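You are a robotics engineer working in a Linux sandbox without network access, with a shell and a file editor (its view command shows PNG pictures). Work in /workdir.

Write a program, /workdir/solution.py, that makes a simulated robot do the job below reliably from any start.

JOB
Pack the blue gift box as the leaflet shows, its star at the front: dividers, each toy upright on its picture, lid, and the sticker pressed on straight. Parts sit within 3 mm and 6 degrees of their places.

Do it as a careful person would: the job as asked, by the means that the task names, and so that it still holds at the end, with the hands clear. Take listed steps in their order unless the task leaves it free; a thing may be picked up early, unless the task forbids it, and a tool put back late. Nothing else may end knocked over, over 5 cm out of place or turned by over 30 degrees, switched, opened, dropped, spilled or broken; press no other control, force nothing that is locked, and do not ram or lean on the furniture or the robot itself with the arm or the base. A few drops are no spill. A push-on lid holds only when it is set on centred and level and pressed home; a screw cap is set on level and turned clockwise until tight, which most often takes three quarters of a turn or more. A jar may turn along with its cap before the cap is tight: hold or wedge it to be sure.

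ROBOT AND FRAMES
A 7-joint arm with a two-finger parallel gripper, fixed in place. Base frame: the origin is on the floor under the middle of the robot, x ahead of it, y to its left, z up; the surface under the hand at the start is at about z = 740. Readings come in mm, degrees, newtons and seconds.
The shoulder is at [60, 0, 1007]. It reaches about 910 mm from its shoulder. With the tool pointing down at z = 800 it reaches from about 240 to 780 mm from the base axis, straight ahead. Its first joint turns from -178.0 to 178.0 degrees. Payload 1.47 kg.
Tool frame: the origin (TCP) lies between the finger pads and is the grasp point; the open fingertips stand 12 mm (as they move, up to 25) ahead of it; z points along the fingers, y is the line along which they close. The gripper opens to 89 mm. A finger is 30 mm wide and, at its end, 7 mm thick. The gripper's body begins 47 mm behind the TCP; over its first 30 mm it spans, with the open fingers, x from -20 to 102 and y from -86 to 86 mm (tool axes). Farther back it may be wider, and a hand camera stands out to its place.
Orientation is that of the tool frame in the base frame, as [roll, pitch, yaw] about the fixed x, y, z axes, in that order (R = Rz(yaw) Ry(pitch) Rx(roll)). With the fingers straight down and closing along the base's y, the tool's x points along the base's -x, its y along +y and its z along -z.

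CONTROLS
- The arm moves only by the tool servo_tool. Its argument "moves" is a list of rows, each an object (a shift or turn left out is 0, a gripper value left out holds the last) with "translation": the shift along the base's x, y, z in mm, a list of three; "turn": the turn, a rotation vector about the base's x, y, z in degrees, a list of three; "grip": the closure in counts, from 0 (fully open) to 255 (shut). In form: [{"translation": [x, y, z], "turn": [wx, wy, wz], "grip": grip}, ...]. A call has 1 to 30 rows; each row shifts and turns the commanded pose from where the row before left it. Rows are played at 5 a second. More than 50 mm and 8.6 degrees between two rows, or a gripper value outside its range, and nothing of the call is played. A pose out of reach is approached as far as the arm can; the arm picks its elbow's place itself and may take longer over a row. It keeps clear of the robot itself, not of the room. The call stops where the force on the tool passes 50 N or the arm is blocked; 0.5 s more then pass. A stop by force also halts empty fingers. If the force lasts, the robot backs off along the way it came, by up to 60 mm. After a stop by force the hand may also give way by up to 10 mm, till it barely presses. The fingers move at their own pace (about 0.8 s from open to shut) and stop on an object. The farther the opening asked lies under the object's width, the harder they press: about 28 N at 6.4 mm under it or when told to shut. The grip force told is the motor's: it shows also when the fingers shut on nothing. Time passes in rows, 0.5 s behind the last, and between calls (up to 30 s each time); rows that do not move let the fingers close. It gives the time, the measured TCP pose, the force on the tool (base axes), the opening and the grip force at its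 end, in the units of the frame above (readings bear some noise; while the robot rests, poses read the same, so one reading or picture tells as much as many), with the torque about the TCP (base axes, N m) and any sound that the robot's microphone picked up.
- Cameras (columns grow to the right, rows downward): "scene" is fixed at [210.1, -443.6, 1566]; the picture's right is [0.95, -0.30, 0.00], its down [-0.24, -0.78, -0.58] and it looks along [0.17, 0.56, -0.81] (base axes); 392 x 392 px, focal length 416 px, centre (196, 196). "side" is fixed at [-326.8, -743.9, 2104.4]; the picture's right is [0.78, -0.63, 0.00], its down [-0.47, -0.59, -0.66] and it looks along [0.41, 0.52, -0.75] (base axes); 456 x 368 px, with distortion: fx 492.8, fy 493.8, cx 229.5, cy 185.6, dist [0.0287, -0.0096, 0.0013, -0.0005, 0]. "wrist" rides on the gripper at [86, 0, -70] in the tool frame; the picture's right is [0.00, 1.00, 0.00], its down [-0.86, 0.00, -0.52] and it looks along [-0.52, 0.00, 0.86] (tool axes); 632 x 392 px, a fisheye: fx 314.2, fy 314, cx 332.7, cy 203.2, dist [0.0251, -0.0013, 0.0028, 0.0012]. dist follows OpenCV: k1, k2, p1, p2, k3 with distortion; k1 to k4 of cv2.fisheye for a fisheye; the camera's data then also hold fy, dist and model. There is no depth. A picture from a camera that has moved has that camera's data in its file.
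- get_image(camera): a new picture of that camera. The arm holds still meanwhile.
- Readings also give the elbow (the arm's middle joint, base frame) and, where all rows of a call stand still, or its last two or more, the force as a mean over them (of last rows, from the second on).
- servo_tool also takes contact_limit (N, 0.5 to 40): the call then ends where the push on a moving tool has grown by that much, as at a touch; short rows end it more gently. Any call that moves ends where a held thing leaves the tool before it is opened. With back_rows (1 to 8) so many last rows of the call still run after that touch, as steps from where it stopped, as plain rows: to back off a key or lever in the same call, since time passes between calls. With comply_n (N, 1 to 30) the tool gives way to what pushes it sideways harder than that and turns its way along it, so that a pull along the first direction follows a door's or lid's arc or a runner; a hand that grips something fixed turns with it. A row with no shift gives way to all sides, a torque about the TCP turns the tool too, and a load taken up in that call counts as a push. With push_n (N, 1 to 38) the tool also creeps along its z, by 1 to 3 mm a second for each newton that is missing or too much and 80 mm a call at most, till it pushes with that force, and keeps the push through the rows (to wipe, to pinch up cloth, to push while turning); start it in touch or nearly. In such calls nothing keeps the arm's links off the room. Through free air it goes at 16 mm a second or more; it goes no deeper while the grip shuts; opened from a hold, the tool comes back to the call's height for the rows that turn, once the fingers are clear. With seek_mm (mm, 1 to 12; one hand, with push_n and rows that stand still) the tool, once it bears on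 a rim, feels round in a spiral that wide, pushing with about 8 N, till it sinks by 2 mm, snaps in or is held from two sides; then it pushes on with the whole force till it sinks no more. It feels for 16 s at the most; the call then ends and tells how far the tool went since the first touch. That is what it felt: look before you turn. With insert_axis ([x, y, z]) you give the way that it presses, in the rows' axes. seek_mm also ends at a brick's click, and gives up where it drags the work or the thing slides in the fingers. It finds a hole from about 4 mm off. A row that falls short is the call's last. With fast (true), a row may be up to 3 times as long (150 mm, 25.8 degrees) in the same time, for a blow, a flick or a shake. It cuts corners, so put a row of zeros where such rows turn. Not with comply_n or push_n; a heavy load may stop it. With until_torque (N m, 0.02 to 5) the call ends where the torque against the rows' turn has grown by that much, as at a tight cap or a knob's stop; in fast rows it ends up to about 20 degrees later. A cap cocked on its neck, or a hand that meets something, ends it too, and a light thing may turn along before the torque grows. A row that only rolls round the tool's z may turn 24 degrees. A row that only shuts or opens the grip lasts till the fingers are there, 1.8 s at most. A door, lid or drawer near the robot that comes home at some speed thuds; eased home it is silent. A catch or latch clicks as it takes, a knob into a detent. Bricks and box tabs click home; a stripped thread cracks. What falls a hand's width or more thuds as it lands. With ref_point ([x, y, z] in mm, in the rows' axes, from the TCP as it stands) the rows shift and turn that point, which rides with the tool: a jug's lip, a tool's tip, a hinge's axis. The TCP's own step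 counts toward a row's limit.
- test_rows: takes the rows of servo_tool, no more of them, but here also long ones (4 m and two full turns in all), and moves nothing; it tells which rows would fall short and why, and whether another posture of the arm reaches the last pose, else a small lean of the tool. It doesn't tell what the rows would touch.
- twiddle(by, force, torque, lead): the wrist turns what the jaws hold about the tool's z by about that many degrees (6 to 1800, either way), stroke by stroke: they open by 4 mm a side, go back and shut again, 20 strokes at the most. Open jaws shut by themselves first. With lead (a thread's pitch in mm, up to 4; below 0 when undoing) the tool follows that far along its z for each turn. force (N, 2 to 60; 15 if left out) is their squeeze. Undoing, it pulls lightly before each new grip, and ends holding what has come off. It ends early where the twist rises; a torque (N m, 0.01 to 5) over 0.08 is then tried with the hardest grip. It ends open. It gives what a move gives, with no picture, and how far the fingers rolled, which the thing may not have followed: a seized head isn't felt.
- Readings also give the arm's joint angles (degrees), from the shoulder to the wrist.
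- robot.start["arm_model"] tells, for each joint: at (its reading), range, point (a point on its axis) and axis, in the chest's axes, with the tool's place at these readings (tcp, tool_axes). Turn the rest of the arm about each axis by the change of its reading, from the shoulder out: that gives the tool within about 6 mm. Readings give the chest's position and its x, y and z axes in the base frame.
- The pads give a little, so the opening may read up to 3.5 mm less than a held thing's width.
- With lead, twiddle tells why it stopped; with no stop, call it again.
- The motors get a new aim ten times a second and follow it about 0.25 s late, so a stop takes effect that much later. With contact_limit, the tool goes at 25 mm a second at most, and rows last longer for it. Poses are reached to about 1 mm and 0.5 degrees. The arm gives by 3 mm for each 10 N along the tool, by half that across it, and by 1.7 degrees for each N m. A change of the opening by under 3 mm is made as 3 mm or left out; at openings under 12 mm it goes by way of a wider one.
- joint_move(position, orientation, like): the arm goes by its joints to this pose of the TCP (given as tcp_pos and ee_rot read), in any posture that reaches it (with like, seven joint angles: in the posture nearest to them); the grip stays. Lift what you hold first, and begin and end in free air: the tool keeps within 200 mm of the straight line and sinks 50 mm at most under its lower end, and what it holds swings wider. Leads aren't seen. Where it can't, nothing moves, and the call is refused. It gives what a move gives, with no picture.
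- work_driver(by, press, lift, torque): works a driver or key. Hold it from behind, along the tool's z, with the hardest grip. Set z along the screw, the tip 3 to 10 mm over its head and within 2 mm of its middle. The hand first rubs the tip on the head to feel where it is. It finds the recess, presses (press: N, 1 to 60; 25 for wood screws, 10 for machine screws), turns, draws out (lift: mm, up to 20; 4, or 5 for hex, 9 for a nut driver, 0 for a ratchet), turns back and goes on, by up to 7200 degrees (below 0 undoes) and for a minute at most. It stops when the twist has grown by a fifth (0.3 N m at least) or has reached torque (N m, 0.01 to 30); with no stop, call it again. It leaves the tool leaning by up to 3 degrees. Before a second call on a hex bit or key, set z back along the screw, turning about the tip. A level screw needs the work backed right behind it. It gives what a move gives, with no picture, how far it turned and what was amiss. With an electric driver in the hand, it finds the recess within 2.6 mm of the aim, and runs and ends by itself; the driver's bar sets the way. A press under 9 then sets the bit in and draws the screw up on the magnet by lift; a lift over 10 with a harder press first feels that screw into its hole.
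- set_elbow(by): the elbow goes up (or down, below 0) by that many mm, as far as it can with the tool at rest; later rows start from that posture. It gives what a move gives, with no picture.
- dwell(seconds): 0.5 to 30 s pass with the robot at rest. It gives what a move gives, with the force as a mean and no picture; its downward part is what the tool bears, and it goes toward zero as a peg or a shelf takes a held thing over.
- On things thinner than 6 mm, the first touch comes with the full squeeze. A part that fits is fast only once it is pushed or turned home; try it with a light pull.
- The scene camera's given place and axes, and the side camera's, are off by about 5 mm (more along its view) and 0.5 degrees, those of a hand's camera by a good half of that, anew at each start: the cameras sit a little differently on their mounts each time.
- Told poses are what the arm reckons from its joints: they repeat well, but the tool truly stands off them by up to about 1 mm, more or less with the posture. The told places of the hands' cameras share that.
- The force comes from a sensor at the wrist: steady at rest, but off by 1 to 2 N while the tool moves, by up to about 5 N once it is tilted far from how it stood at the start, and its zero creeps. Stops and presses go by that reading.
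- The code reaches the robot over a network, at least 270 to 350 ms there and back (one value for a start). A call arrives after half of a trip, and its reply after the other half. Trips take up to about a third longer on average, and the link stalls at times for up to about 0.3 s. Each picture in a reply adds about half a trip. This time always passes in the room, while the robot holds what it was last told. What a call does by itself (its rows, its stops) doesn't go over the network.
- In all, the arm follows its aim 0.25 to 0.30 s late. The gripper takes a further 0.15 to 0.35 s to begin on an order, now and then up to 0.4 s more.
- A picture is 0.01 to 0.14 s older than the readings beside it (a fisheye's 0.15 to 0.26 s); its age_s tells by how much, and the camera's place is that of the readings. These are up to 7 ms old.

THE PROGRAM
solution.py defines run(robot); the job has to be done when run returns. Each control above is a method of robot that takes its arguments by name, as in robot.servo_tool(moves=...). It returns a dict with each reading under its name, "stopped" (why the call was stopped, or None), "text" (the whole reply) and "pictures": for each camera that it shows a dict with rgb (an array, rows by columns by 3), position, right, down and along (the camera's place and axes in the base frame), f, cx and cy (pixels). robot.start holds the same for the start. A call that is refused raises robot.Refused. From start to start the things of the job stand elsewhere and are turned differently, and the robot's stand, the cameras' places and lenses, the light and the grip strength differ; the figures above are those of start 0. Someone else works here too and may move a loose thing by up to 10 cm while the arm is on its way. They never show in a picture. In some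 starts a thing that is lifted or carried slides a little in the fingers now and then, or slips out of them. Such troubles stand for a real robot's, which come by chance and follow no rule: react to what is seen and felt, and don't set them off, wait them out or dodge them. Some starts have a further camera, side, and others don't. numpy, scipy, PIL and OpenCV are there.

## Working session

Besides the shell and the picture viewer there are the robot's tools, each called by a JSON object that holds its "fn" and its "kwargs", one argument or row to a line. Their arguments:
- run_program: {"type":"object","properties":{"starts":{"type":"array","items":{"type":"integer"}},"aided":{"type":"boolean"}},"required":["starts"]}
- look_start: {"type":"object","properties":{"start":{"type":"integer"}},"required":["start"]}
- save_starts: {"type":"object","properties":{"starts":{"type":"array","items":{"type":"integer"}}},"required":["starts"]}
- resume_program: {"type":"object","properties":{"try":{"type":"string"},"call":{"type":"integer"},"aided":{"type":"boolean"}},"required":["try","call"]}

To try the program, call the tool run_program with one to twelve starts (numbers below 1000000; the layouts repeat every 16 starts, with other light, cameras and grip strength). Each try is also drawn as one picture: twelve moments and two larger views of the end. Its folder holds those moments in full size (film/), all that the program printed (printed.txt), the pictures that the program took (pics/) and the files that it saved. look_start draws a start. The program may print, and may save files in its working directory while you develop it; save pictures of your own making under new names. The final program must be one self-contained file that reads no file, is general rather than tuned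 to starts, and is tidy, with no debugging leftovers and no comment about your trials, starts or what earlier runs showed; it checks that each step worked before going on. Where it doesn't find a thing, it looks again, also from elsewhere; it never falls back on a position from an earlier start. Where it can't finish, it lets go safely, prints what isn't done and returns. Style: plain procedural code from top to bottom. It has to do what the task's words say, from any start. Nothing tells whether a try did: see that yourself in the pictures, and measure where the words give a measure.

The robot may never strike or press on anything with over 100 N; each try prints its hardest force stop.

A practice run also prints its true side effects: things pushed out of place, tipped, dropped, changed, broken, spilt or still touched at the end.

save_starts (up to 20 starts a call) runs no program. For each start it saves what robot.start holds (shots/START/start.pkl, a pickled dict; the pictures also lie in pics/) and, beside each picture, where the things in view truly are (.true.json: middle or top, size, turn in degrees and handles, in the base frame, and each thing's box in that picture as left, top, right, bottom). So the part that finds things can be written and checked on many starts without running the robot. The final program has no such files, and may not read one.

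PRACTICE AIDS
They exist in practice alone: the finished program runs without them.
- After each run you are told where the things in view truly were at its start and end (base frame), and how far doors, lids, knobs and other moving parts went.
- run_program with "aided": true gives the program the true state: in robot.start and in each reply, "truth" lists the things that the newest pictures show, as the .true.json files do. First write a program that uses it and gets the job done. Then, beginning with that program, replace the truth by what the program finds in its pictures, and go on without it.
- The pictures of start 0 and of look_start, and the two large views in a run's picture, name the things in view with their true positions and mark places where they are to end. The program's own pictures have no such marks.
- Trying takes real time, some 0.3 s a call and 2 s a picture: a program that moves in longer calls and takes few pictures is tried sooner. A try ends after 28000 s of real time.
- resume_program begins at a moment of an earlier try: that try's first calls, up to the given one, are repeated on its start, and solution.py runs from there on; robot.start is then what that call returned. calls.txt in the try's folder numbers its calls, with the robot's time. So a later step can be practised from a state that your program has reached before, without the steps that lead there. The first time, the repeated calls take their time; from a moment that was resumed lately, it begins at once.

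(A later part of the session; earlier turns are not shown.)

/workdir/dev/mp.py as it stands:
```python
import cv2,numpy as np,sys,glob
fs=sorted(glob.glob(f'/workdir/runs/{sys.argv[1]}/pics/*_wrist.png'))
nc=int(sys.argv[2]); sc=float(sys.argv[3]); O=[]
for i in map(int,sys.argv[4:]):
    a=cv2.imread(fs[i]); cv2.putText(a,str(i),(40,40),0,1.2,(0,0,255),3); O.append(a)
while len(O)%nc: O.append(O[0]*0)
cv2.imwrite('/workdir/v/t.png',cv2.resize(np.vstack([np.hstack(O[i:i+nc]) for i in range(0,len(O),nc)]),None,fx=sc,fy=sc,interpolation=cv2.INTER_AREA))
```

{"fn": "run_program", "kwargs": {
  "starts": [1040,1041,1042,1043,1044,1045,1046,1047]
}}

```text
start 1040: the program ran to its end; ended at 1152 s after 620 calls; force stops 0; side effects: none; picture: runs/095_start1040/film.png
truly, at the start (base frame, mm): toy gift box middle [479.0, 163.0, 771.0], turned -89.0 degrees; long divider middle [356.0, 451.0, 763.0], turned -77.0 degrees; short divider middle [323.0, 444.0, 763.0], turned -77.0 degrees; long divider middle [423.0, 466.0, 763.0], turned -77.0 degrees; short divider middle [390.0, 459.0, 763.0], turned -77.0 degrees; wooden skittle middle [333.0, -241.0, 766.0], turned -172.0 degrees; wooden tree middle [415.0, -26.0, 766.0], turned -120.0 degrees; wooden rocket middle [562.0, -111.0, 766.0], turned -168.0 degrees; wooden bell middle [590.0, 23.0, 766.0], turned 13.0 degrees; wooden lighthouse middle [356.0, 197.0, 766.0], turned 69.0 degrees; wooden toadstool middle [279.0, 25.0, 766.0], turned -101.0 degrees; wooden drum middle [290.0, 252.0, 763.0], turned -27.0 degrees; wooden cupcake middle [349.0, 280.0, 766.0], turned -160.0 degrees; wooden tower middle [391.0, -210.0, 766.0], turned -69.0 degrees; ribboned lid middle [547.0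, 405.0, 762.0], turned -90.0 degrees; gift sticker middle [610.0, -116.0, 816.0], turned -96.0 degrees
truly, at the end (base frame, mm): toy gift box middle [486.0, 163.0, 771.0], turned -89.0 degrees; long divider middle [510.0, 164.0, 762.0], turned -89.0 degrees; short divider middle [486.0, 136.0, 762.0], turned -178.0 degrees; long divider middle [461.0, 163.0, 762.0], turned -89.0 degrees; short divider middle [485.0, 190.0, 762.0], turned -179.0 degrees; wooden skittle middle [532.0, 219.0, 770.0], turned -127.0 degrees; wooden tree middle [535.0, 164.0, 770.0], turned -120.0 degrees; wooden rocket middle [536.0, 109.0, 770.0], turned -168.0 degrees; wooden bell middle [485.0, 220.0, 770.0], turned 13.0 degrees; wooden lighthouse middle [487.0, 163.0, 770.0], turned 40.0 degrees; wooden toadstool middle [487.0, 107.0, 770.0], turned 115.0 degrees; wooden drum middle [435.0, 217.0, 767.0], turned -73.0 degrees; wooden cupcake middle [437.0, 162.0, 770.0], turned 155.0 degrees; wooden tower middle [438.0, 107.0, 770.0], turned -39.0 degrees; ribboned lid middle [486.0, 163.0, 806.0], turned -89.0 degrees; gift sticker middle [439.0, 108.0, 805.0], turned -88.0 degrees
The gift box is packed.

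start 1041: the program ran to its end; ended at 1495 s after 763 calls; force stops 0; side effects: none; picture: runs/095_start1041/film.png
truly, at the start (base frame, mm): toy gift box middle [442.0, 187.0, 771.0], turned -75.0 degrees; long divider middle [303.0, 417.0, 763.0], turned -95.0 degrees; short divider middle [269.0, 420.0, 763.0], turned -95.0 degrees; long divider middle [370.0, 411.0, 763.0], turned -95.0 degrees; short divider middle [337.0, 414.0, 763.0], turned -95.0 degrees; wooden skittle middle [379.0, -6.0, 766.0], turned 26.0 degrees; wooden tree middle [453.0, -229.0, 766.0], turned 25.0 degrees; wooden rocket middle [211.0, 285.0, 766.0], turned -143.0 degrees; wooden bell middle [296.0, 58.0, 766.0], turned -89.0 degrees; wooden lighthouse middle [284.0, 258.0, 766.0], turned 53.0 degrees; wooden toadstool middle [248.0, 174.0, 766.0], turned 85.0 degrees; wooden drum middle [302.0, -101.0, 763.0], turned -166.0 degrees; wooden cupcake middle [375.0, -146.0, 766.0], turned 30.0 degrees; wooden tower middle [519.0, 23.0, 766.0], turned -21.0 degrees; ribboned lid middle [496.0, 420.0, 762.0], turned -89.0 degrees; gift sticker middle [478.0, -115.0, 816.0], turned -75.0 degrees
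truly, at the end (base frame, mm): toy gift box middle [448.0, 189.0, 771.0], turned -75.0 degrees; long divider middle [471.0, 195.0, 762.0], turned -75.0 degrees; short divider middle [441.0, 215.0, 762.0], turned -165.0 degrees; long divider middle [424.0, 183.0, 762.0], turned -76.0 degrees; short divider middle [454.0, 162.0, 762.0], turned -165.0 degrees; wooden skittle middle [481.0, 255.0, 770.0], turned 41.0 degrees; wooden tree middle [496.0, 200.0, 770.0], turned 70.0 degrees; wooden rocket middle [509.0, 148.0, 770.0], turned 171.0 degrees; wooden bell middle [433.0, 242.0, 770.0], turned 1.0 degrees; wooden lighthouse middle [448.0, 189.0, 770.0], turned 22.0 degrees; wooden toadstool middle [462.0, 134.0, 770.0], turned 145.0 degrees; wooden drum middle [386.0, 229.0, 767.0], turned 23.0 degrees; wooden cupcake middle [401.0, 176.0, 770.0], turned 75.0 degrees; wooden tower middle [414.0, 123.0, 770.0], turned 170.0 degrees; ribboned lid middle [448.0, 189.0, 806.0], turned -76.0 degrees; gift sticker middle [416.0, 126.0, 805.0], turned -75.0 degrees
The gift box is packed.

start 1042: the program ran to its end; ended at 1104 s after 566 calls; force stops 0; side effects: none; picture: runs/095_start1042/film.png
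truly, at the start (base frame, mm): toy gift box middle [251.0, 545.0, 771.0], turned -51.0 degrees; long divider middle [14.0, 604.0, 763.0], turned -48.0 degrees; short divider middle [-11.0, 582.0, 763.0], turned -48.0 degrees; long divider middle [65.0, 650.0, 763.0], turned -48.0 degrees; short divider middle [39.0, 627.0, 763.0], turned -48.0 degrees; wooden skittle middle [481.0, 356.0, 766.0], turned 91.0 degrees; wooden tree middle [306.0, 380.0, 766.0], turned -129.0 degrees; wooden rocket middle [424.0, 163.0, 766.0], turned -35.0 degrees; wooden bell middle [421.0, 558.0, 766.0], turned -173.0 degrees; wooden lighthouse middle [311.0, 671.0, 766.0], turned -41.0 degrees; wooden toadstool middle [479.0, 261.0, 766.0], turned 160.0 degrees; wooden drum middle [376.0, 477.0, 763.0], turned -106.0 degrees; wooden cupcake middle [340.0, 301.0, 766.0], turned 135.0 degrees; wooden tower middle [510.0, 153.0, 766.0], turned 159.0 degrees; ribboned lid middle [153.0, 749.0, 762.0], turned -48.0 degrees; gift sticker middle [517.0, 441.0, 816.0], turned -75.0 degrees
truly, at the end (base frame, mm): toy gift box middle [250.0, 559.0, 771.0], turned -51.0 degrees; long divider middle [269.0, 574.0, 762.0], turned -51.0 degrees; short divider middle [233.0, 581.0, 762.0], turned -141.0 degrees; long divider middle [231.0, 544.0, 762.0], turned -51.0 degrees; short divider middle [267.0, 537.0, 762.0], turned -142.0 degrees; wooden skittle middle [255.0, 634.0, 770.0], turned 91.0 degrees; wooden tree middle [288.0, 590.0, 770.0], turned -144.0 degrees; wooden rocket middle [324.0, 548.0, 770.0], turned -21.0 degrees; wooden bell middle [216.0, 602.0, 770.0], turned -173.0 degrees; wooden lighthouse middle [250.0, 559.0, 770.0], turned -37.0 degrees; wooden toadstool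 middle [285.0, 515.0, 770.0], turned -111.0 degrees; wooden drum middle [177.0, 572.0, 767.0], turned -121.0 degrees; wooden cupcake middle [211.0, 527.0, 770.0], turned 120.0 degrees; wooden tower middle [245.0, 485.0, 770.0], turned 174.0 degrees; ribboned lid middle [250.0, 559.0, 806.0], turned -51.0 degrees; gift sticker middle [247.0, 488.0, 805.0], turned -51.0 degrees
The gift box is packed.

start 1043: the program ran to its end; ended at 1010 s after 535 calls; force stops 0; side effects: none; picture: runs/095_start1043/film.png
truly, at the start (base frame, mm): toy gift box middle [274.0, 552.0, 771.0], turned -44.0 degrees; long divider middle [35.0, 600.0, 763.0], turned -54.0 degrees; short divider middle [8.0, 580.0, 763.0], turned -54.0 degrees; long divider middle [90.0, 640.0, 763.0], turned -54.0 degrees; short divider middle [63.0, 620.0, 763.0], turned -54.0 degrees; wooden skittle middle [88.0, 474.0, 766.0], turned -151.0 degrees; wooden tree middle [351.0, 375.0, 766.0], turned -34.0 degrees; wooden rocket middle [452.0, 528.0, 766.0], turned -142.0 degrees; wooden bell middle [353.0, 205.0, 766.0], turned -49.0 degrees; wooden lighthouse middle [502.0, 358.0, 766.0], turned -20.0 degrees; wooden toadstool middle [255.0, 393.0, 766.0], turned 73.0 degrees; wooden drum middle [288.0, 307.0, 763.0], turned 162.0 degrees; wooden cupcake middle [136.0, 429.0, 766.0], turned -145.0 degrees; wooden tower middle [451.0, 428.0, 766.0], turned -115.0 degrees; ribboned lid middle [136.0, 779.0, 762.0], turned -45.0 degrees; gift sticker middle [562.0, 447.0, 816.0], turned -44.0 degrees
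truly, at the end (base frame, mm): toy gift box middle [274.0, 564.0, 771.0], turned -43.0 degrees; long divider middle [291.0, 582.0, 762.0], turned -43.0 degrees; short divider middle [254.0, 584.0, 762.0], turned -133.0 degrees; long divider middle [257.0, 546.0, 762.0], turned -43.0 degrees; short divider middle [295.0, 546.0, 762.0], turned -133.0 degrees; wooden skittle middle [267.0, 639.0, 770.0], turned 164.0 degrees; wooden tree middle [309.0, 601.0, 770.0], turned -34.0 degrees; wooden rocket middle [348.0, 562.0, 770.0], turned 128.0 degrees; wooden bell middle [234.0, 603.0, 770.0], turned 56.0 degrees; wooden lighthouse middle [274.0, 564.0, 770.0], turned -5.0 degrees; wooden toadstool middle [315.0, 526.0, 770.0], turned 148.0 degrees; wooden drum middle [201.0, 566.0, 767.0], turned 162.0 degrees; wooden cupcake middle [239.0, 528.0, 770.0], turned -175.0 degrees; wooden tower middle [280.0, 490.0, 770.0], turned -114.0 degrees; ribboned lid middle [274.0, 564.0, 806.0], turned -43.0 degrees; gift sticker middle [282.0, 495.0, 805.0], turned -43.0 degrees
The gift box is packed.

start 1044: the program ran to its end; ended at 970 s after 513 calls; force stops 0; side effects: none; picture: runs/095_start1044/film.png
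truly, at the start (base frame, mm): toy gift box middle [227.0, 522.0, 771.0], turned -51.0 degrees; long divider middle [-33.0, 567.0, 763.0], turned -40.0 degrees; short divider middle [-55.0, 541.0, 763.0], turned -40.0 degrees; long divider middle [11.0, 619.0, 763.0], turned -40.0 degrees; short divider middle [-11.0, 593.0, 763.0], turned -40.0 degrees; wooden skittle middle [398.0, 259.0, 766.0], turned 41.0 degrees; wooden tree middle [201.0, 360.0, 766.0], turned 143.0 degrees; wooden rocket middle [337.0, 158.0, 766.0], turned -87.0 degrees; wooden bell middle [121.0, 334.0, 766.0], turned -147.0 degrees; wooden lighthouse middle [333.0, 437.0, 766.0], turned -168.0 degrees; wooden toadstool middle [560.0, 287.0, 766.0], turned -120.0 degrees; wooden drum middle [97.0, 414.0, 763.0], turned 8.0 degrees; wooden cupcake middle [402.0, 525.0, 766.0], turned -117.0 degrees; wooden tower middle [209.0, 270.0, 766.0], turned 5.0 degrees; ribboned lid middle [106.0, 723.0, 762.0], turned -127.0 degrees; gift sticker middle [482.0, 404.0, 816.0], turned -51.0 degrees
truly, at the end (base frame, mm): toy gift box middle [226.0, 529.0, 771.0], turned -51.0 degrees; long divider middle [244.0, 544.0, 762.0], turned -51.0 degrees; short divider middle [243.0, 508.0, 762.0], turned -141.0 degrees; long divider middle [206.0, 513.0, 762.0], turned -51.0 degrees; short divider middle [208.0, 550.0, 762.0], turned -141.0 degrees; wooden skittle middle [228.0, 602.0, 770.0], turned 40.0 degrees; wooden tree middle [263.0, 560.0, 770.0], turned 113.0 degrees; wooden rocket middle [300.0, 517.0, 770.0], turned -71.0 degrees; wooden bell middle [190.0, 572.0, 770.0], turned -102.0 degrees; wooden lighthouse middle [225.0, 529.0, 770.0], turned 177.0 degrees; wooden toadstool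 middle [261.0, 486.0, 770.0], turned -15.0 degrees; wooden drum middle [153.0, 541.0, 767.0], turned -39.0 degrees; wooden cupcake middle [187.0, 498.0, 770.0], turned 138.0 degrees; wooden tower middle [222.0, 454.0, 770.0], turned -10.0 degrees; ribboned lid middle [226.0, 529.0, 806.0], turned -52.0 degrees; gift sticker middle [221.0, 458.0, 805.0], turned -52.0 degrees
The gift box is packed.

start 1045: the program ran to its end; ended at 993 s after 513 calls; force stops 0; side effects: none; picture: runs/095_start1045/film.png
truly, at the start (base frame, mm): toy gift box middle [467.0, 298.0, 771.0], turned 27.0 degrees; long divider middle [336.0, 545.0, 763.0], turned -82.0 degrees; short divider middle [303.0, 541.0, 763.0], turned -82.0 degrees; long divider middle [404.0, 555.0, 763.0], turned -82.0 degrees; short divider middle [370.0, 550.0, 763.0], turned -82.0 degrees; wooden skittle middle [311.0, 49.0, 766.0], turned -20.0 degrees; wooden tree middle [563.0, 131.0, 766.0], turned 25.0 degrees; wooden rocket middle [424.0, -237.0, 766.0], turned 57.0 degrees; wooden bell middle [440.0, -128.0, 766.0], turned 49.0 degrees; wooden lighthouse middle [408.0, -48.0, 766.0], turned -63.0 degrees; wooden toadstool middle [353.0, -79.0, 766.0], turned 5.0 degrees; wooden drum middle [401.0, 49.0, 763.0], turned 157.0 degrees; wooden cupcake middle [302.0, 319.0, 766.0], turned 172.0 degrees; wooden tower middle [611.0, -121.0, 766.0], turned -111.0 degrees; ribboned lid middle [550.0, 531.0, 762.0], turned 85.0 degrees; gift sticker middle [509.0, 1.0, 816.0], turned -77.0 degrees
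truly, at the end (base frame, mm): toy gift box middle [476.0, 306.0, 771.0], turned 28.0 degrees; long divider middle [464.0, 327.0, 762.0], turned -152.0 degrees; short divider middle [451.0, 292.0, 762.0], turned -62.0 degrees; long divider middle [487.0, 284.0, 762.0], turned -152.0 degrees; short divider middle [501.0, 318.0, 762.0], turned -62.0 degrees; wooden skittle middle [403.0, 324.0, 770.0], turned 84.0 degrees; wooden tree middle [453.0, 349.0, 770.0], turned 130.0 degrees; wooden rocket middle [504.0, 375.0, 770.0], turned -152.0 degrees; wooden bell middle [428.0, 281.0, 770.0], turned 94.0 degrees; wooden lighthouse middle [477.0, 304.0, 770.0], turned 57.0 degrees; wooden toadstool middle [525.0, 332.0, 770.0], turned 51.0 degrees; wooden drum middle [451.0, 236.0, 767.0], turned -98.0 degrees; wooden cupcake middle [499.0, 261.0, 770.0], turned -128.0 degrees; wooden tower middle [549.0, 288.0, 770.0], turned 24.0 degrees; ribboned lid middle [476.0, 306.0, 806.0], turned 28.0 degrees; gift sticker middle [547.0, 288.0, 805.0], turned 28.0 degrees
The gift box is packed.

start 1046: the program ran to its end; ended at 1206 s after 647 calls; force stops 0; side effects: none; picture: runs/095_start1046/film.png
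truly, at the start (base frame, mm): toy gift box middle [519.0, 231.0, 771.0], turned 179.0 degrees; long divider middle [394.0, 547.0, 763.0], turned -96.0 degrees; short divider middle [360.0, 551.0, 763.0], turned -96.0 degrees; long divider middle [461.0, 540.0, 763.0], turned -96.0 degrees; short divider middle [428.0, 543.0, 763.0], turned -96.0 degrees; wooden skittle middle [498.0, 93.0, 766.0], turned 59.0 degrees; wooden tree middle [448.0, -113.0, 766.0], turned 117.0 degrees; wooden rocket middle [654.0, 242.0, 766.0], turned -61.0 degrees; wooden bell middle [365.0, 170.0, 766.0], turned -152.0 degrees; wooden lighthouse middle [625.0, -72.0, 766.0], turned -131.0 degrees; wooden toadstool middle [387.0, 339.0, 766.0], turned 131.0 degrees; wooden drum middle [418.0, 33.0, 763.0], turned 119.0 degrees; wooden cupcake middle [529.0, 372.0, 766.0], turned 85.0 degrees; wooden tower middle [355.0, 37.0, 766.0], turned 40.0 degrees; ribboned lid middle [592.0, 531.0, 762.0], turned -87.0 degrees; gift sticker middle [621.0, 28.0, 816.0], turned -88.0 degrees
truly, at the end (base frame, mm): toy gift box middle [523.0, 241.0, 771.0], turned 178.0 degrees; long divider middle [522.0, 216.0, 762.0], turned 178.0 degrees; short divider middle [495.0, 242.0, 762.0], turned -92.0 degrees; long divider middle [524.0, 266.0, 762.0], turned 178.0 degrees; short divider middle [551.0, 240.0, 762.0], turned -92.0 degrees; wooden skittle middle [577.0, 189.0, 770.0], turned 134.0 degrees; wooden tree middle [522.0, 192.0, 770.0], turned -137.0 degrees; wooden rocket middle [465.0, 193.0, 770.0], turned -107.0 degrees; wooden bell middle [578.0, 240.0, 770.0], turned 178.0 degrees; wooden lighthouse middle [524.0, 242.0, 770.0], turned 19.0 degrees; wooden toadstool middle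 [466.0, 243.0, 770.0], turned 81.0 degrees; wooden drum middle [580.0, 287.0, 767.0], turned -166.0 degrees; wooden cupcake middle [525.0, 291.0, 770.0], turned 130.0 degrees; wooden tower middle [470.0, 292.0, 770.0], turned 115.0 degrees; ribboned lid middle [523.0, 241.0, 806.0], turned 178.0 degrees; gift sticker middle [472.0, 290.0, 805.0], turned 178.0 degrees
The gift box is packed.

start 1047: the program ran to its end; ended at 1507 s after 763 calls; force stops 0; side effects: none; picture: runs/095_start1047/film.png
truly, at the start (base frame, mm): toy gift box middle [441.0, 265.0, 771.0], turned -88.0 degrees; long divider middle [349.0, 466.0, 763.0], turned -86.0 degrees; short divider middle [315.0, 463.0, 763.0], turned -86.0 degrees; long divider middle [417.0, 471.0, 763.0], turned -86.0 degrees; short divider middle [383.0, 469.0, 763.0], turned -86.0 degrees; wooden skittle middle [601.0, 231.0, 766.0], turned 126.0 degrees; wooden tree middle [465.0, -116.0, 766.0], turned -129.0 degrees; wooden rocket middle [516.0, 64.0, 766.0], turned 150.0 degrees; wooden bell middle [306.0, 191.0, 766.0], turned -13.0 degrees; wooden lighthouse middle [372.0, 31.0, 766.0], turned 98.0 degrees; wooden toadstool middle [366.0, 131.0, 766.0], turned -144.0 degrees; wooden drum middle [436.0, 102.0, 763.0], turned -82.0 degrees; wooden cupcake middle [376.0, -34.0, 766.0], turned 170.0 degrees; wooden tower middle [512.0, -15.0, 766.0], turned -24.0 degrees; ribboned lid middle [545.0, 536.0, 762.0], turned -97.0 degrees; gift sticker middle [565.0, -20.0, 816.0], turned -85.0 degrees
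truly, at the end (base frame, mm): toy gift box middle [449.0, 275.0, 771.0], turned -86.0 degrees; long divider middle [473.0, 277.0, 762.0], turned -86.0 degrees; short divider middle [450.0, 248.0, 762.0], turned -176.0 degrees; long divider middle [424.0, 273.0, 762.0], turned -86.0 degrees; short divider middle [447.0, 302.0, 762.0], turned -176.0 degrees; wooden skittle middle [495.0, 334.0, 770.0], turned 27.0 degrees; wooden tree middle [497.0, 279.0, 770.0], turned -113.0 degrees; wooden rocket middle [502.0, 224.0, 770.0], turned 151.0 degrees; wooden bell middle [444.0, 330.0, 770.0], turned 47.0 degrees; wooden lighthouse middle [449.0, 274.0, 770.0], turned 99.0 degrees; wooden toadstool middle [452.0, 219.0, 770.0], turned -73.0 degrees; wooden drum middle [396.0, 327.0, 767.0], turned -96.0 degrees; wooden cupcake middle [399.0, 272.0, 770.0], turned 41.0 degrees; wooden tower middle [403.0, 216.0, 770.0], turned -23.0 degrees; ribboned lid middle [449.0, 275.0, 806.0], turned -86.0 degrees; gift sticker middle [405.0, 218.0, 805.0], turned -86.0 degrees
The gift box is packed.
```

```bash
cd /workdir && cat > dev/chk.py <<'EOF'
import sys, numpy as np
# per line: start | box x y yaw | 4 dividers x y | skittle tree rocket bell lighthouse toadstool drum cupcake tower (x y) | lid x y yaw | sticker x y yaw
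names='skit tree rock bell ligh toad drum cupc towe'.split()
cells=[(-55.5,49.5),(0,49.5),(55.5,49.5),(-55.5,0),(0,0),(55.5,0),(-55.5,-49.5),(0,-49.5),(55.5,-49.5)]
for l in sys.stdin:
    if not l.strip(): continue
    s,b,d,t,lid,st=[np.array(p.split(),float) for p in l.split('|')]
    best=None
    for dy in (-.5,-.25,0,.25,.5):
        a=np.radians(b[2]+dy); R=np.array([[np.cos(a),-np.sin(a)],[np.sin(a),np.cos(a)]])
        loc=lambda p:(p.reshape(-1,2)-b[:2])@R
        e=np.linalg.norm(loc(t)-cells,axis=1)
        if dy==0: 
            de=[min(np.linalg.norm(p-q) for q in np.array([(0,24.75),(0,-24.75),(27.75,0),(-27.75,0)])) for p in loc(d)]
            print(int(s[0]),'toys max %.1f (%s)'%(e.max(),names[e.argmax()]),np.round(e,1),'div %.1f'%max(de),'lid %.1f'%np.linalg.norm(lid[:2]-b[:2]),'sticker',np.round(loc(st[:2])[0]-[53,-47],1),'%+d deg'%((st[2]-b[2]+180)%360-180))
EOF
python3 dev/chk.py <<'EOF'
1040|486 163 -89|510 164 486 136 461 163 485 190|532 219 535 164 536 109 485 220 487 163 487 107 435 217 437 162 438 107|486 163 -89|439 108 -88
1041|448 189 -75|471 195 441 215 424 183 454 162|481 255 496 200 509 148 433 242 448 189 462 134 386 229 401 176 414 123|448 189 -76|416 126 -75
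1042|250 559 -51|269 574 233 581 231 544 267 537|255 634 288 590 324 548 216 602 250 559 285 515 177 572 211 527 245 485|250 559 -51|247 488 -51
1043|274 564 -43|291 582 254 584 257 546 295 546|267 639 309 601 348 562 234 603 274 564 315 526 201 566 239 528 280 490|274 564 -43|282 495 -43
1044|226 529 -51|244 544 243 508 206 513 208 550|228 602 263 560 300 517 190 572 225 529 261 486 153 541 187 498 222 454|226 529 -52|221 458 -52
1045|476 306 28|464 327 451 292 487 284 501 318|403 324 453 349 504 375 428 281 477 304 525 332 451 236 499 261 549 288|476 306 28|547 288 28
1046|523 241 178|522 216 495 242 524 266 551 240|577 189 522 192 465 193 578 240 524 242 466 243 580 287 525 291 470 292|523 241 178|472 290 178
1047|449 275 -86|473 277 450 248 424 273 447 302|495 334 497 279 502 224 444 330 449 274 452 219 396 327 399 272 403 216|449 275 -86|405 218 -86
EOF
```

```text
1040 toys max 2.5 (skit) [2.5 0.5 0.8 1.5 1.  0.5 0.8 0.5 0.6] div 0.9 lid 0.0 sticker [ 1.2 -1. ] +1 deg
1041 toys max 1.8 (tree) [0.6 1.8 1.2 0.9 0.  1.4 0.8 0.8 0.7] div 1.2 lid 0.0 sticker [-0.4 -0.2] +0 deg
1042 toys max 1.6 (skit) [1.6 0.5 1.2 0.9 0.  0.9 1.1 1.  1.5] div 0.6 lid 0.0 sticker [ 0.3 -0. ] +0 deg
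1043 toys max 1.5 (tree) [1.  1.5 0.5 1.3 0.  0.4 1.4 1.3 0.8] div 1.2 lid 0.0 sticker [-0.1  2. ] +0 deg
1044 toys max 2.0 (skit) [2.  1.5 0.6 1.1 1.  0.2 0.4 0.6 0.9] div 1.4 lid 0.0 sticker [-1.  -1.6] -1 deg
1045 toys max 2.4 (rock) [0.8 0.7 2.4 1.5 2.2 0.1 0.8 1.3 0.8] div 1.1 lid 0.0 sticker [ 1.2 -2.2] +0 deg
1046 toys max 1.5 (drum) [0.6 0.9 0.9 1.  1.4 1.5 1.5 0.6 0.8] div 0.3 lid 0.0 sticker [-0.3 -0.2] +0 deg
1047 toys max 1.5 (tree) [0.5 1.5 0.9 1.2 1.  1.1 0.3 0.8 0.5] div 1.2 lid 0.0 sticker [ 0.8 -0.9] +0 deg
```

{"fn": "run_program", "kwargs": {
  "starts": [1048,1049,1050,1051,1052,1053,1054,1055]
}}

```text
start 1048: the program ran to its end; ended at 946 s after 520 calls; force stops 0; side effects: none; picture: runs/096_start1048/film.png
truly, at the start (base frame, mm): toy gift box middle [502.0, 278.0, 771.0], turned -96.0 degrees; long divider middle [330.0, 536.0, 763.0], turned -82.0 degrees; short divider middle [296.0, 531.0, 763.0], turned -82.0 degrees; long divider middle [397.0, 546.0, 763.0], turned -82.0 degrees; short divider middle [363.0, 541.0, 763.0], turned -82.0 degrees; wooden skittle middle [600.0, 86.0, 766.0], turned -174.0 degrees; wooden tree middle [313.0, 152.0, 766.0], turned 140.0 degrees; wooden rocket middle [316.0, 354.0, 766.0], turned -98.0 degrees; wooden bell middle [395.0, 46.0, 766.0], turned 126.0 degrees; wooden lighthouse middle [490.0, -126.0, 766.0], turned 26.0 degrees; wooden toadstool middle [308.0, 216.0, 766.0], turned -3.0 degrees; wooden drum middle [351.0, -74.0, 763.0], turned 168.0 degrees; wooden cupcake middle [348.0, -203.0, 766.0], turned -98.0 degrees; wooden tower middle [506.0, 94.0, 766.0], turned 84.0 degrees; ribboned lid middle [530.0, 542.0, 762.0], turned -92.0 degrees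; gift sticker middle [593.0, -28.0, 816.0], turned -97.0 degrees
truly, at the end (base frame, mm): toy gift box middle [506.0, 285.0, 771.0], turned -95.0 degrees; long divider middle [530.0, 282.0, 762.0], turned -95.0 degrees; short divider middle [508.0, 312.0, 762.0], turned 175.0 degrees; long divider middle [481.0, 287.0, 762.0], turned -95.0 degrees; short divider middle [503.0, 257.0, 762.0], turned 175.0 degrees; wooden skittle middle [560.0, 335.0, 770.0], turned 96.0 degrees; wooden tree middle [555.0, 281.0, 770.0], turned 111.0 degrees; wooden rocket middle [549.0, 226.0, 770.0], turned -157.0 degrees; wooden bell middle [510.0, 341.0, 770.0], turned -159.0 degrees; wooden lighthouse middle [504.0, 284.0, 770.0], turned 41.0 degrees; wooden toadstool middle [501.0, 229.0, 770.0], turned 42.0 degrees; wooden drum middle [463.0, 344.0, 767.0], turned -176.0 degrees; wooden cupcake middle [458.0, 289.0, 770.0], turned -68.0 degrees; wooden tower middle [451.0, 234.0, 770.0], turned 69.0 degrees; ribboned lid middle [506.0, 285.0, 806.0], turned -95.0 degrees; gift sticker middle [458.0, 236.0, 805.0], turned -95.0 degrees
Not done: sticker, because the sticker is not straight on its place.

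start 1049: the program ran to its end; ended at 982 s after 515 calls; force stops 0; side effects: none; picture: runs/096_start1049/film.png
truly, at the start (base frame, mm): toy gift box middle [493.0, 156.0, 771.0], turned -84.0 degrees; long divider middle [333.0, 382.0, 763.0], turned -91.0 degrees; short divider middle [299.0, 382.0, 763.0], turned -91.0 degrees; long divider middle [401.0, 380.0, 763.0], turned -91.0 degrees; short divider middle [367.0, 381.0, 763.0], turned -91.0 degrees; wooden skittle middle [318.0, -296.0, 766.0], turned 100.0 degrees; wooden tree middle [405.0, -73.0, 766.0], turned -84.0 degrees; wooden rocket middle [362.0, 242.0, 766.0], turned 109.0 degrees; wooden bell middle [313.0, 169.0, 766.0], turned 150.0 degrees; wooden lighthouse middle [592.0, 294.0, 766.0], turned 68.0 degrees; wooden toadstool middle [491.0, -67.0, 766.0], turned 15.0 degrees; wooden drum middle [585.0, -16.0, 763.0], turned 92.0 degrees; wooden cupcake middle [356.0, 13.0, 766.0], turned 94.0 degrees; wooden tower middle [296.0, -158.0, 766.0], turned -62.0 degrees; ribboned lid middle [520.0, 432.0, 762.0], turned 92.0 degrees; gift sticker middle [538.0, -145.0, 816.0], turned -82.0 degrees
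truly, at the end (base frame, mm): toy gift box middle [499.0, 160.0, 771.0], turned -83.0 degrees; long divider middle [523.0, 163.0, 762.0], turned -83.0 degrees; short divider middle [496.0, 188.0, 762.0], turned -173.0 degrees; long divider middle [475.0, 157.0, 762.0], turned -83.0 degrees; short divider middle [502.0, 133.0, 762.0], turned -173.0 degrees; wooden skittle middle [540.0, 222.0, 770.0], turned 161.0 degrees; wooden tree middle [548.0, 166.0, 770.0], turned -70.0 degrees; wooden rocket middle [555.0, 111.0, 770.0], turned 80.0 degrees; wooden bell middle [493.0, 215.0, 770.0], turned -150.0 degrees; wooden lighthouse middle [499.0, 161.0, 770.0], turned -7.0 degrees; wooden toadstool middle [505.0, 105.0, 770.0], turned 121.0 degrees; wooden drum middle [444.0, 210.0, 767.0], turned 167.0 degrees; wooden cupcake middle [450.0, 154.0, 770.0], turned 94.0 degrees; wooden tower middle [455.0, 99.0, 770.0], turned -17.0 degrees; ribboned lid middle [499.0, 160.0, 806.0], turned 96.0 degrees; gift sticker middle [458.0, 104.0, 805.0], turned -84.0 degrees
The gift box is packed.

start 1050: the program ran to its end; ended at 1107 s after 597 calls; force stops 0; side effects: none; picture: runs/096_start1050/film.png
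truly, at the start (base frame, mm): toy gift box middle [327.0, 506.0, 771.0], turned 53.0 degrees; long divider middle [2.0, 618.0, 763.0], turned -55.0 degrees; short divider middle [-25.0, 598.0, 763.0], turned -55.0 degrees; long divider middle [58.0, 657.0, 763.0], turned -55.0 degrees; short divider middle [30.0, 637.0, 763.0], turned -55.0 degrees; wooden skittle middle [455.0, 76.0, 766.0], turned 45.0 degrees; wooden tree middle [571.0, 207.0, 766.0], turned -154.0 degrees; wooden rocket middle [460.0, 415.0, 766.0], turned -117.0 degrees; wooden bell middle [403.0, 314.0, 766.0], turned -69.0 degrees; wooden lighthouse middle [483.0, 352.0, 766.0], turned 127.0 degrees; wooden toadstool middle [274.0, 340.0, 766.0], turned -173.0 degrees; wooden drum middle [108.0, 407.0, 763.0], turned -103.0 degrees; wooden cupcake middle [330.0, 266.0, 766.0], turned -22.0 degrees; wooden tower middle [436.0, 247.0, 766.0], turned -173.0 degrees; ribboned lid middle [150.0, 739.0, 762.0], turned -45.0 degrees; gift sticker middle [596.0, 446.0, 816.0], turned -66.0 degrees
truly, at the end (base frame, mm): toy gift box middle [332.0, 513.0, 771.0], turned 54.0 degrees; long divider middle [351.0, 498.0, 762.0], turned -126.0 degrees; short divider middle [315.0, 490.0, 762.0], turned -36.0 degrees; long divider middle [311.0, 527.0, 762.0], turned -126.0 degrees; short divider middle [348.0, 535.0, 762.0], turned -36.0 degrees; wooden skittle middle [261.0, 495.0, 770.0], turned 180.0 degrees; wooden tree middle [291.0, 540.0, 770.0], turned -34.0 degrees; wooden rocket middle [324.0, 586.0, 770.0], turned -12.0 degrees; wooden bell middle [300.0, 468.0, 770.0], turned -54.0 degrees; wooden lighthouse middle [332.0, 512.0, 770.0], turned -128.0 degrees; wooden toadstool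 middle [365.0, 558.0, 770.0], turned -173.0 degrees; wooden drum middle [339.0, 438.0, 767.0], turned -44.0 degrees; wooden cupcake middle [372.0, 484.0, 770.0], turned 82.0 degrees; wooden tower middle [403.0, 528.0, 770.0], turned -67.0 degrees; ribboned lid middle [332.0, 513.0, 806.0], turned -126.0 degrees; gift sticker middle [401.0, 528.0, 805.0], turned 54.0 degrees
The gift box is packed.

start 1051: the program ran to its end; ended at 966 s after 514 calls; force stops 0; side effects: none; picture: runs/096_start1051/film.png
truly, at the start (base frame, mm): toy gift box middle [270.0, 491.0, 771.0], turned 59.0 degrees; long divider middle [-12.0, 574.0, 763.0], turned -46.0 degrees; short divider middle [-37.0, 550.0, 763.0], turned -46.0 degrees; long divider middle [37.0, 620.0, 763.0], turned -46.0 degrees; short divider middle [12.0, 597.0, 763.0], turned -46.0 degrees; wooden skittle middle [142.0, 405.0, 766.0], turned 48.0 degrees; wooden tree middle [449.0, 295.0, 766.0], turned -93.0 degrees; wooden rocket middle [366.0, 199.0, 766.0], turned -135.0 degrees; wooden bell middle [446.0, 49.0, 766.0], turned 159.0 degrees; wooden lighthouse middle [453.0, 396.0, 766.0], turned 23.0 degrees; wooden toadstool middle [191.0, 339.0, 766.0], turned 101.0 degrees; wooden drum middle [350.0, 315.0, 763.0], turned -21.0 degrees; wooden cupcake middle [69.0, 471.0, 766.0], turned 167.0 degrees; wooden tower middle [540.0, 253.0, 766.0], turned -28.0 degrees; ribboned lid middle [155.0, 671.0, 762.0], turned -45.0 degrees; gift sticker middle [536.0, 325.0, 816.0], turned -50.0 degrees
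truly, at the end (base frame, mm): toy gift box middle [270.0, 495.0, 771.0], turned 59.0 degrees; long divider middle [291.0, 482.0, 762.0], turned -121.0 degrees; short divider middle [285.0, 518.0, 762.0], turned -31.0 degrees; long divider middle [249.0, 508.0, 762.0], turned -121.0 degrees; short divider middle [256.0, 472.0, 762.0], turned -31.0 degrees; wooden skittle middle [199.0, 472.0, 770.0], turned 122.0 degrees; wooden tree middle [227.0, 520.0, 770.0], turned 11.0 degrees; wooden rocket middle [257.0, 569.0, 770.0], turned -14.0 degrees; wooden bell middle [242.0, 448.0, 770.0], turned -156.0 degrees; wooden lighthouse middle [270.0, 495.0, 770.0], turned 128.0 degrees; wooden toadstool middle [299.0, 541.0, 770.0], turned 86.0 degrees; wooden drum middle [283.0, 422.0, 767.0], turned 84.0 degrees; wooden cupcake middle [312.0, 470.0, 770.0], turned -133.0 degrees; wooden tower middle [341.0, 517.0, 770.0], turned 47.0 degrees; ribboned lid middle [270.0, 495.0, 806.0], turned -121.0 degrees; gift sticker middle [338.0, 517.0, 805.0], turned 59.0 degrees
The gift box is packed.

start 1052: the program ran to its end; ended at 914 s after 515 calls; force stops 0; side effects: none; picture: runs/096_start1052/film.png
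truly, at the start (base frame, mm): toy gift box middle [455.0, 254.0, 771.0], turned -87.0 degrees; long divider middle [330.0, 476.0, 763.0], turned -95.0 degrees; short divider middle [296.0, 479.0, 763.0], turned -95.0 degrees; long divider middle [398.0, 471.0, 763.0], turned -95.0 degrees; short divider middle [364.0, 474.0, 763.0], turned -95.0 degrees; wooden skittle middle [296.0, 222.0, 766.0], turned -65.0 degrees; wooden tree middle [527.0, 67.0, 766.0], turned -86.0 degrees; wooden rocket middle [475.0, -137.0, 766.0], turned -123.0 degrees; wooden bell middle [322.0, 75.0, 766.0], turned 166.0 degrees; wooden lighthouse middle [589.0, 155.0, 766.0], turned 119.0 degrees; wooden toadstool middle [411.0, -205.0, 766.0], turned -98.0 degrees; wooden drum middle [389.0, 31.0, 763.0], turned 142.0 degrees; wooden cupcake middle [302.0, 163.0, 766.0], turned -158.0 degrees; wooden tower middle [447.0, -56.0, 766.0], turned 99.0 degrees; ribboned lid middle [535.0, 493.0, 762.0], turned 99.0 degrees; gift sticker middle [582.0, -81.0, 816.0], turned -122.0 degrees
truly, at the end (base frame, mm): toy gift box middle [457.0, 262.0, 771.0], turned -87.0 degrees; long divider middle [481.0, 263.0, 762.0], turned -86.0 degrees; short divider middle [455.0, 290.0, 762.0], turned -177.0 degrees; long divider middle [432.0, 260.0, 762.0], turned -87.0 degrees; short divider middle [458.0, 234.0, 762.0], turned -177.0 degrees; wooden skittle middle [502.0, 320.0, 770.0], turned -110.0 degrees; wooden tree middle [506.0, 264.0, 770.0], turned -85.0 degrees; wooden rocket middle [508.0, 209.0, 770.0], turned -108.0 degrees; wooden bell middle [453.0, 318.0, 770.0], turned -119.0 degrees; wooden lighthouse middle [455.0, 262.0, 770.0], turned 44.0 degrees; wooden toadstool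 middle [460.0, 208.0, 770.0], turned 23.0 degrees; wooden drum middle [405.0, 313.0, 767.0], turned 141.0 degrees; wooden cupcake middle [407.0, 258.0, 770.0], turned 172.0 degrees; wooden tower middle [411.0, 204.0, 770.0], turned 116.0 degrees; ribboned lid middle [457.0, 262.0, 806.0], turned 93.0 degrees; gift sticker middle [413.0, 206.0, 805.0], turned -87.0 degrees
The gift box is packed.

start 1053: the program ran to its end; ended at 1156 s after 585 calls; force stops 0; side effects: none; picture: runs/096_start1053/film.png
truly, at the start (base frame, mm): toy gift box middle [286.0, 537.0, 771.0], turned 44.0 degrees; long divider middle [33.0, 543.0, 763.0], turned -43.0 degrees; short divider middle [10.0, 518.0, 763.0], turned -43.0 degrees; long divider middle [79.0, 593.0, 763.0], turned -43.0 degrees; short divider middle [56.0, 568.0, 763.0], turned -43.0 degrees; wooden skittle middle [358.0, 306.0, 766.0], turned -52.0 degrees; wooden tree middle [538.0, 307.0, 766.0], turned -19.0 degrees; wooden rocket middle [269.0, 336.0, 766.0], turned -1.0 degrees; wooden bell middle [470.0, 278.0, 766.0], turned -95.0 degrees; wooden lighthouse middle [222.0, 635.0, 766.0], turned 43.0 degrees; wooden toadstool middle [299.0, 216.0, 766.0], turned -40.0 degrees; wooden drum middle [95.0, 436.0, 763.0], turned -35.0 degrees; wooden cupcake middle [473.0, 182.0, 766.0], turned 99.0 degrees; wooden tower middle [383.0, 450.0, 766.0], turned -86.0 degrees; ribboned lid middle [112.0, 735.0, 762.0], turned -43.0 degrees; gift sticker middle [540.0, 411.0, 816.0], turned -30.0 degrees
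truly, at the end (base frame, mm): toy gift box middle [290.0, 545.0, 771.0], turned 43.0 degrees; long divider middle [273.0, 563.0, 762.0], turned -137.0 degrees; short divider middle [270.0, 526.0, 762.0], turned -47.0 degrees; long divider middle [307.0, 527.0, 762.0], turned -137.0 degrees; short divider middle [310.0, 564.0, 762.0], turned -47.0 degrees; wooden skittle middle [217.0, 543.0, 770.0], turned 38.0 degrees; wooden tree middle [257.0, 579.0, 770.0], turned 86.0 degrees; wooden rocket middle [296.0, 619.0, 770.0], turned 73.0 degrees; wooden bell middle [250.0, 506.0, 770.0], turned -80.0 degrees; wooden lighthouse middle [290.0, 546.0, 770.0], turned 43.0 degrees; wooden toadstool middle [332.0, 583.0, 770.0], turned -40.0 degrees; wooden drum middle [285.0, 472.0, 767.0], turned 10.0 degrees; wooden cupcake middle [324.0, 509.0, 770.0], turned -156.0 degrees; wooden tower middle [364.0, 546.0, 770.0], turned -12.0 degrees; ribboned lid middle [290.0, 545.0, 806.0], turned -137.0 degrees; gift sticker middle [362.0, 547.0, 805.0], turned 44.0 degrees
The gift box is packed.

start 1054: the program ran to its end; ended at 1215 s after 588 calls; force stops 0; side effects: none; picture: runs/096_start1054/film.png
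truly, at the start (base frame, mm): toy gift box middle [298.0, 489.0, 771.0], turned -41.0 degrees; long divider middle [55.0, 587.0, 763.0], turned -32.0 degrees; short divider middle [37.0, 558.0, 763.0], turned -32.0 degrees; long divider middle [92.0, 645.0, 763.0], turned -32.0 degrees; short divider middle [74.0, 616.0, 763.0], turned -32.0 degrees; wooden skittle middle [422.0, 397.0, 766.0], turned -39.0 degrees; wooden tree middle [459.0, 341.0, 766.0], turned 148.0 degrees; wooden rocket middle [509.0, 492.0, 766.0], turned 171.0 degrees; wooden bell middle [391.0, 183.0, 766.0], turned -98.0 degrees; wooden lighthouse middle [237.0, 621.0, 766.0], turned 168.0 degrees; wooden toadstool middle [351.0, 327.0, 766.0], turned 36.0 degrees; wooden drum middle [561.0, 178.0, 763.0], turned -159.0 degrees; wooden cupcake middle [440.0, 547.0, 766.0], turned 68.0 degrees; wooden tower middle [201.0, 388.0, 766.0], turned 18.0 degrees; ribboned lid middle [171.0, 744.0, 762.0], turned -45.0 degrees; gift sticker middle [567.0, 399.0, 816.0], turned -68.0 degrees
truly, at the end (base frame, mm): toy gift box middle [297.0, 496.0, 771.0], turned -41.0 degrees; long divider middle [313.0, 515.0, 762.0], turned -41.0 degrees; short divider middle [318.0, 478.0, 762.0], turned -130.0 degrees; long divider middle [281.0, 478.0, 762.0], turned -41.0 degrees; short divider middle [276.0, 515.0, 762.0], turned -131.0 degrees; wooden skittle middle [287.0, 570.0, 770.0], turned -39.0 degrees; wooden tree middle [329.0, 534.0, 770.0], turned 164.0 degrees; wooden rocket middle [371.0, 497.0, 770.0], turned 95.0 degrees; wooden bell middle [254.0, 533.0, 770.0], turned 7.0 degrees; wooden lighthouse middle [296.0, 496.0, 770.0], turned 108.0 degrees; wooden toadstool middle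 [339.0, 461.0, 770.0], turned 126.0 degrees; wooden drum middle [561.0, 178.0, 763.0], turned -159.0 degrees; wooden cupcake middle [440.0, 547.0, 766.0], turned 68.0 degrees; wooden tower middle [306.0, 422.0, 770.0], turned 6.0 degrees; ribboned lid middle [171.0, 744.0, 762.0], turned -45.0 degrees; gift sticker middle [567.0, 399.0, 816.0], turned -68.0 degrees
Not done: toys, lid, sticker, because the cupcake lies where the hand cannot take it.

start 1055: the program ran to its end; ended at 1283 s after 663 calls; force stops 0; side effects: none; picture: runs/096_start1055/film.png
truly, at the start (base frame, mm): toy gift box middle [470.0, 237.0, 771.0], turned -92.0 degrees; long divider middle [286.0, 392.0, 763.0], turned -93.0 degrees; short divider middle [252.0, 394.0, 763.0], turned -93.0 degrees; long divider middle [354.0, 389.0, 763.0], turned -93.0 degrees; short divider middle [320.0, 391.0, 763.0], turned -93.0 degrees; wooden skittle middle [451.0, -123.0, 766.0], turned 89.0 degrees; wooden tree middle [355.0, 30.0, 766.0], turned 177.0 degrees; wooden rocket middle [334.0, 213.0, 766.0], turned 86.0 degrees; wooden bell middle [263.0, -64.0, 766.0], turned -13.0 degrees; wooden lighthouse middle [449.0, 76.0, 766.0], turned -87.0 degrees; wooden toadstool middle [376.0, -33.0, 766.0], turned -22.0 degrees; wooden drum middle [245.0, 182.0, 763.0], turned 122.0 degrees; wooden cupcake middle [361.0, -96.0, 766.0], turned -162.0 degrees; wooden tower middle [306.0, -147.0, 766.0], turned -11.0 degrees; ribboned lid middle [496.0, 473.0, 762.0], turned -99.0 degrees; gift sticker middle [537.0, -58.0, 816.0], turned -126.0 degrees
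truly, at the end (base frame, mm): toy gift box middle [481.0, 245.0, 771.0], turned -91.0 degrees; long divider middle [506.0, 244.0, 762.0], turned -91.0 degrees; short divider middle [481.0, 217.0, 762.0], turned 179.0 degrees; long divider middle [457.0, 246.0, 762.0], turned -91.0 degrees; short divider middle [482.0, 272.0, 762.0], turned 179.0 degrees; wooden skittle middle [532.0, 298.0, 770.0], turned 103.0 degrees; wooden tree middle [531.0, 244.0, 770.0], turned 176.0 degrees; wooden rocket middle [529.0, 189.0, 770.0], turned 41.0 degrees; wooden bell middle [484.0, 300.0, 770.0], turned 163.0 degrees; wooden lighthouse middle [480.0, 246.0, 770.0], turned -102.0 degrees; wooden toadstool middle [481.0, 189.0, 770.0], turned 68.0 degrees; wooden drum middle [434.0, 301.0, 767.0], turned 78.0 degrees; wooden cupcake middle [432.0, 246.0, 770.0], turned -147.0 degrees; wooden tower middle [431.0, 190.0, 770.0], turned 19.0 degrees; ribboned lid middle [481.0, 245.0, 806.0], turned -91.0 degrees; gift sticker middle [434.0, 193.0, 805.0], turned -91.0 degrees
The gift box is packed.
```

```bash
cd /workdir && python3 dev/chk.py <<'EOF'
1048|506 285 -95|530 282 508 312 481 287 503 257|560 335 555 281 549 226 510 341 504 284 501 229 463 344 458 289 451 234|506 285 -95|458 236 -95
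1049|499 160 -83|523 163 496 188 475 157 502 133|540 222 548 166 555 111 493 215 499 161 505 105 444 210 450 154 455 99|499 160 96|458 104 -84
1050|332 513 54|351 498 315 490 311 527 348 535|261 495 291 540 324 586 300 468 332 512 365 558 339 438 372 484 403 528|332 513 0|401 528 54
1051|270 495 59|291 482 285 518 249 508 256 472|199 472 227 520 257 569 242 448 270 495 299 541 283 422 312 470 341 517|270 495 0|338 517 59
1052|457 262 -87|481 263 455 290 432 260 458 234|502 320 506 264 508 209 453 318 455 262 460 208 405 313 407 258 411 204|457 262 0|413 206 -87
1053|290 545 43|273 563 270 526 307 527 310 564|217 543 257 579 296 619 250 506 290 546 332 583 285 472 324 509 364 546|290 545 0|362 547 44
1055|481 245 -91|506 244 481 217 457 246 482 272|532 298 531 244 529 189 484 300 480 246 481 189 434 301 432 246 431 190|481 245 0|434 193 -91
EOF
n=$(ls runs/096_start1054/pics/*_wrist.png | wc -l); echo $n; m=$(ls runs/096_start1048/pics/*_wrist.png | wc -l); echo $m
python3 - <<'EOF'
import cv2,numpy as np,glob
fs=sorted(glob.glob('/workdir/runs/096_start1048/pics/*_wrist.png'))[-7:]
O=[cv2.imread(f) for f in fs[:1]+fs[2:]]
cv2.imwrite('/workdir/v/a.png',cv2.resize(np.vstack([np.hstack(O[:3]),np.hstack(O[3:])]),None,fx=.8,fy=.8,interpolation=cv2.INTER_AREA))
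EOF
python3 dev/mp.py 096_start1054 4 0.55 $(seq 48 59); grep get_image runs/096_start1054/calls.txt | awk 'NR>46&&NR<62{printf "%d:%s:%s ", NR, $1, $2}'; tail -62 runs/096_start1048/calls.txt | head -22 | awk '{printf "%s:%s%s ", $1, $2, substr($4,1,1)}'
```

```text
1048 toys max 2.2 (ligh) [1.  0.4 1.6 1.1 2.2 0.7 1.6 1.3 0.9] div 1.1 lid 0.0 sticker [-0.   3.5] +0 deg
1049 toys max 1.6 (towe) [1.6 0.1 0.1 0.8 1.  0.8 1.3 0.1 1.6] div 0.7 lid 0.0 sticker [-2.4 -0.5] -1 deg
1050 toys max 2.8 (skit) [2.8 2.3 1.2 0.6 1.  0.4 1.1 0.1 1.9] div 1.1 lid 0.0 sticker [-0.3 -0. ] +0 deg
1051 toys max 1.6 (toad) [0.9 0.8 1.3 0.8 0.  1.6 0.8 0.7 0.1] div 1.1 lid 0.0 sticker [0.9 0. ] +0 deg
1052 toys max 2.0 (ligh) [1.5 0.7 1.3 1.2 2.  1.4 1.9 1.5 0.5] div 0.8 lid 0.0 sticker [0.6 0.1] +0 deg
1053 toys max 2.3 (tree) [1.4 2.3 0.8 1.3 1.  1.4 2.1 0.3 0.7] div 0.3 lid 0.0 sticker [ 1.  -0.6] +1 deg
1055 toys max 2.1 (bell) [1.7 0.5 0.6 2.1 1.4 1.1 1.6 0.5 0.6] div 0.9 lid 0.0 sticker [-0.2  0.9] +0 deg
109
73
47:338:638.3 48:341:643.0 49:344:647.7 50:347:652.1 51:350:678.9 52:354:684.8 53:358:690.7 54:362:696.2 55:367:707.0 56:377:722.5 57:386:740.2 58:390:746.6 59:397:763.7 60:400:768.3 61:403:773.0 458:840.3s 459:840.6g 460:842.0s 461:847.3s 462:847.6g 463:849.1s 464:849.5g 465:852.9s 466:854.3s 467:858.2s 468:859.9s 469:861.3s 470:862.5s 471:864.4s 472:865.4s 473:867.5j 474:868.7s 475:869.1g 476:871.7s 477:873.0s 478:875.1j 479:876.4s 
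```

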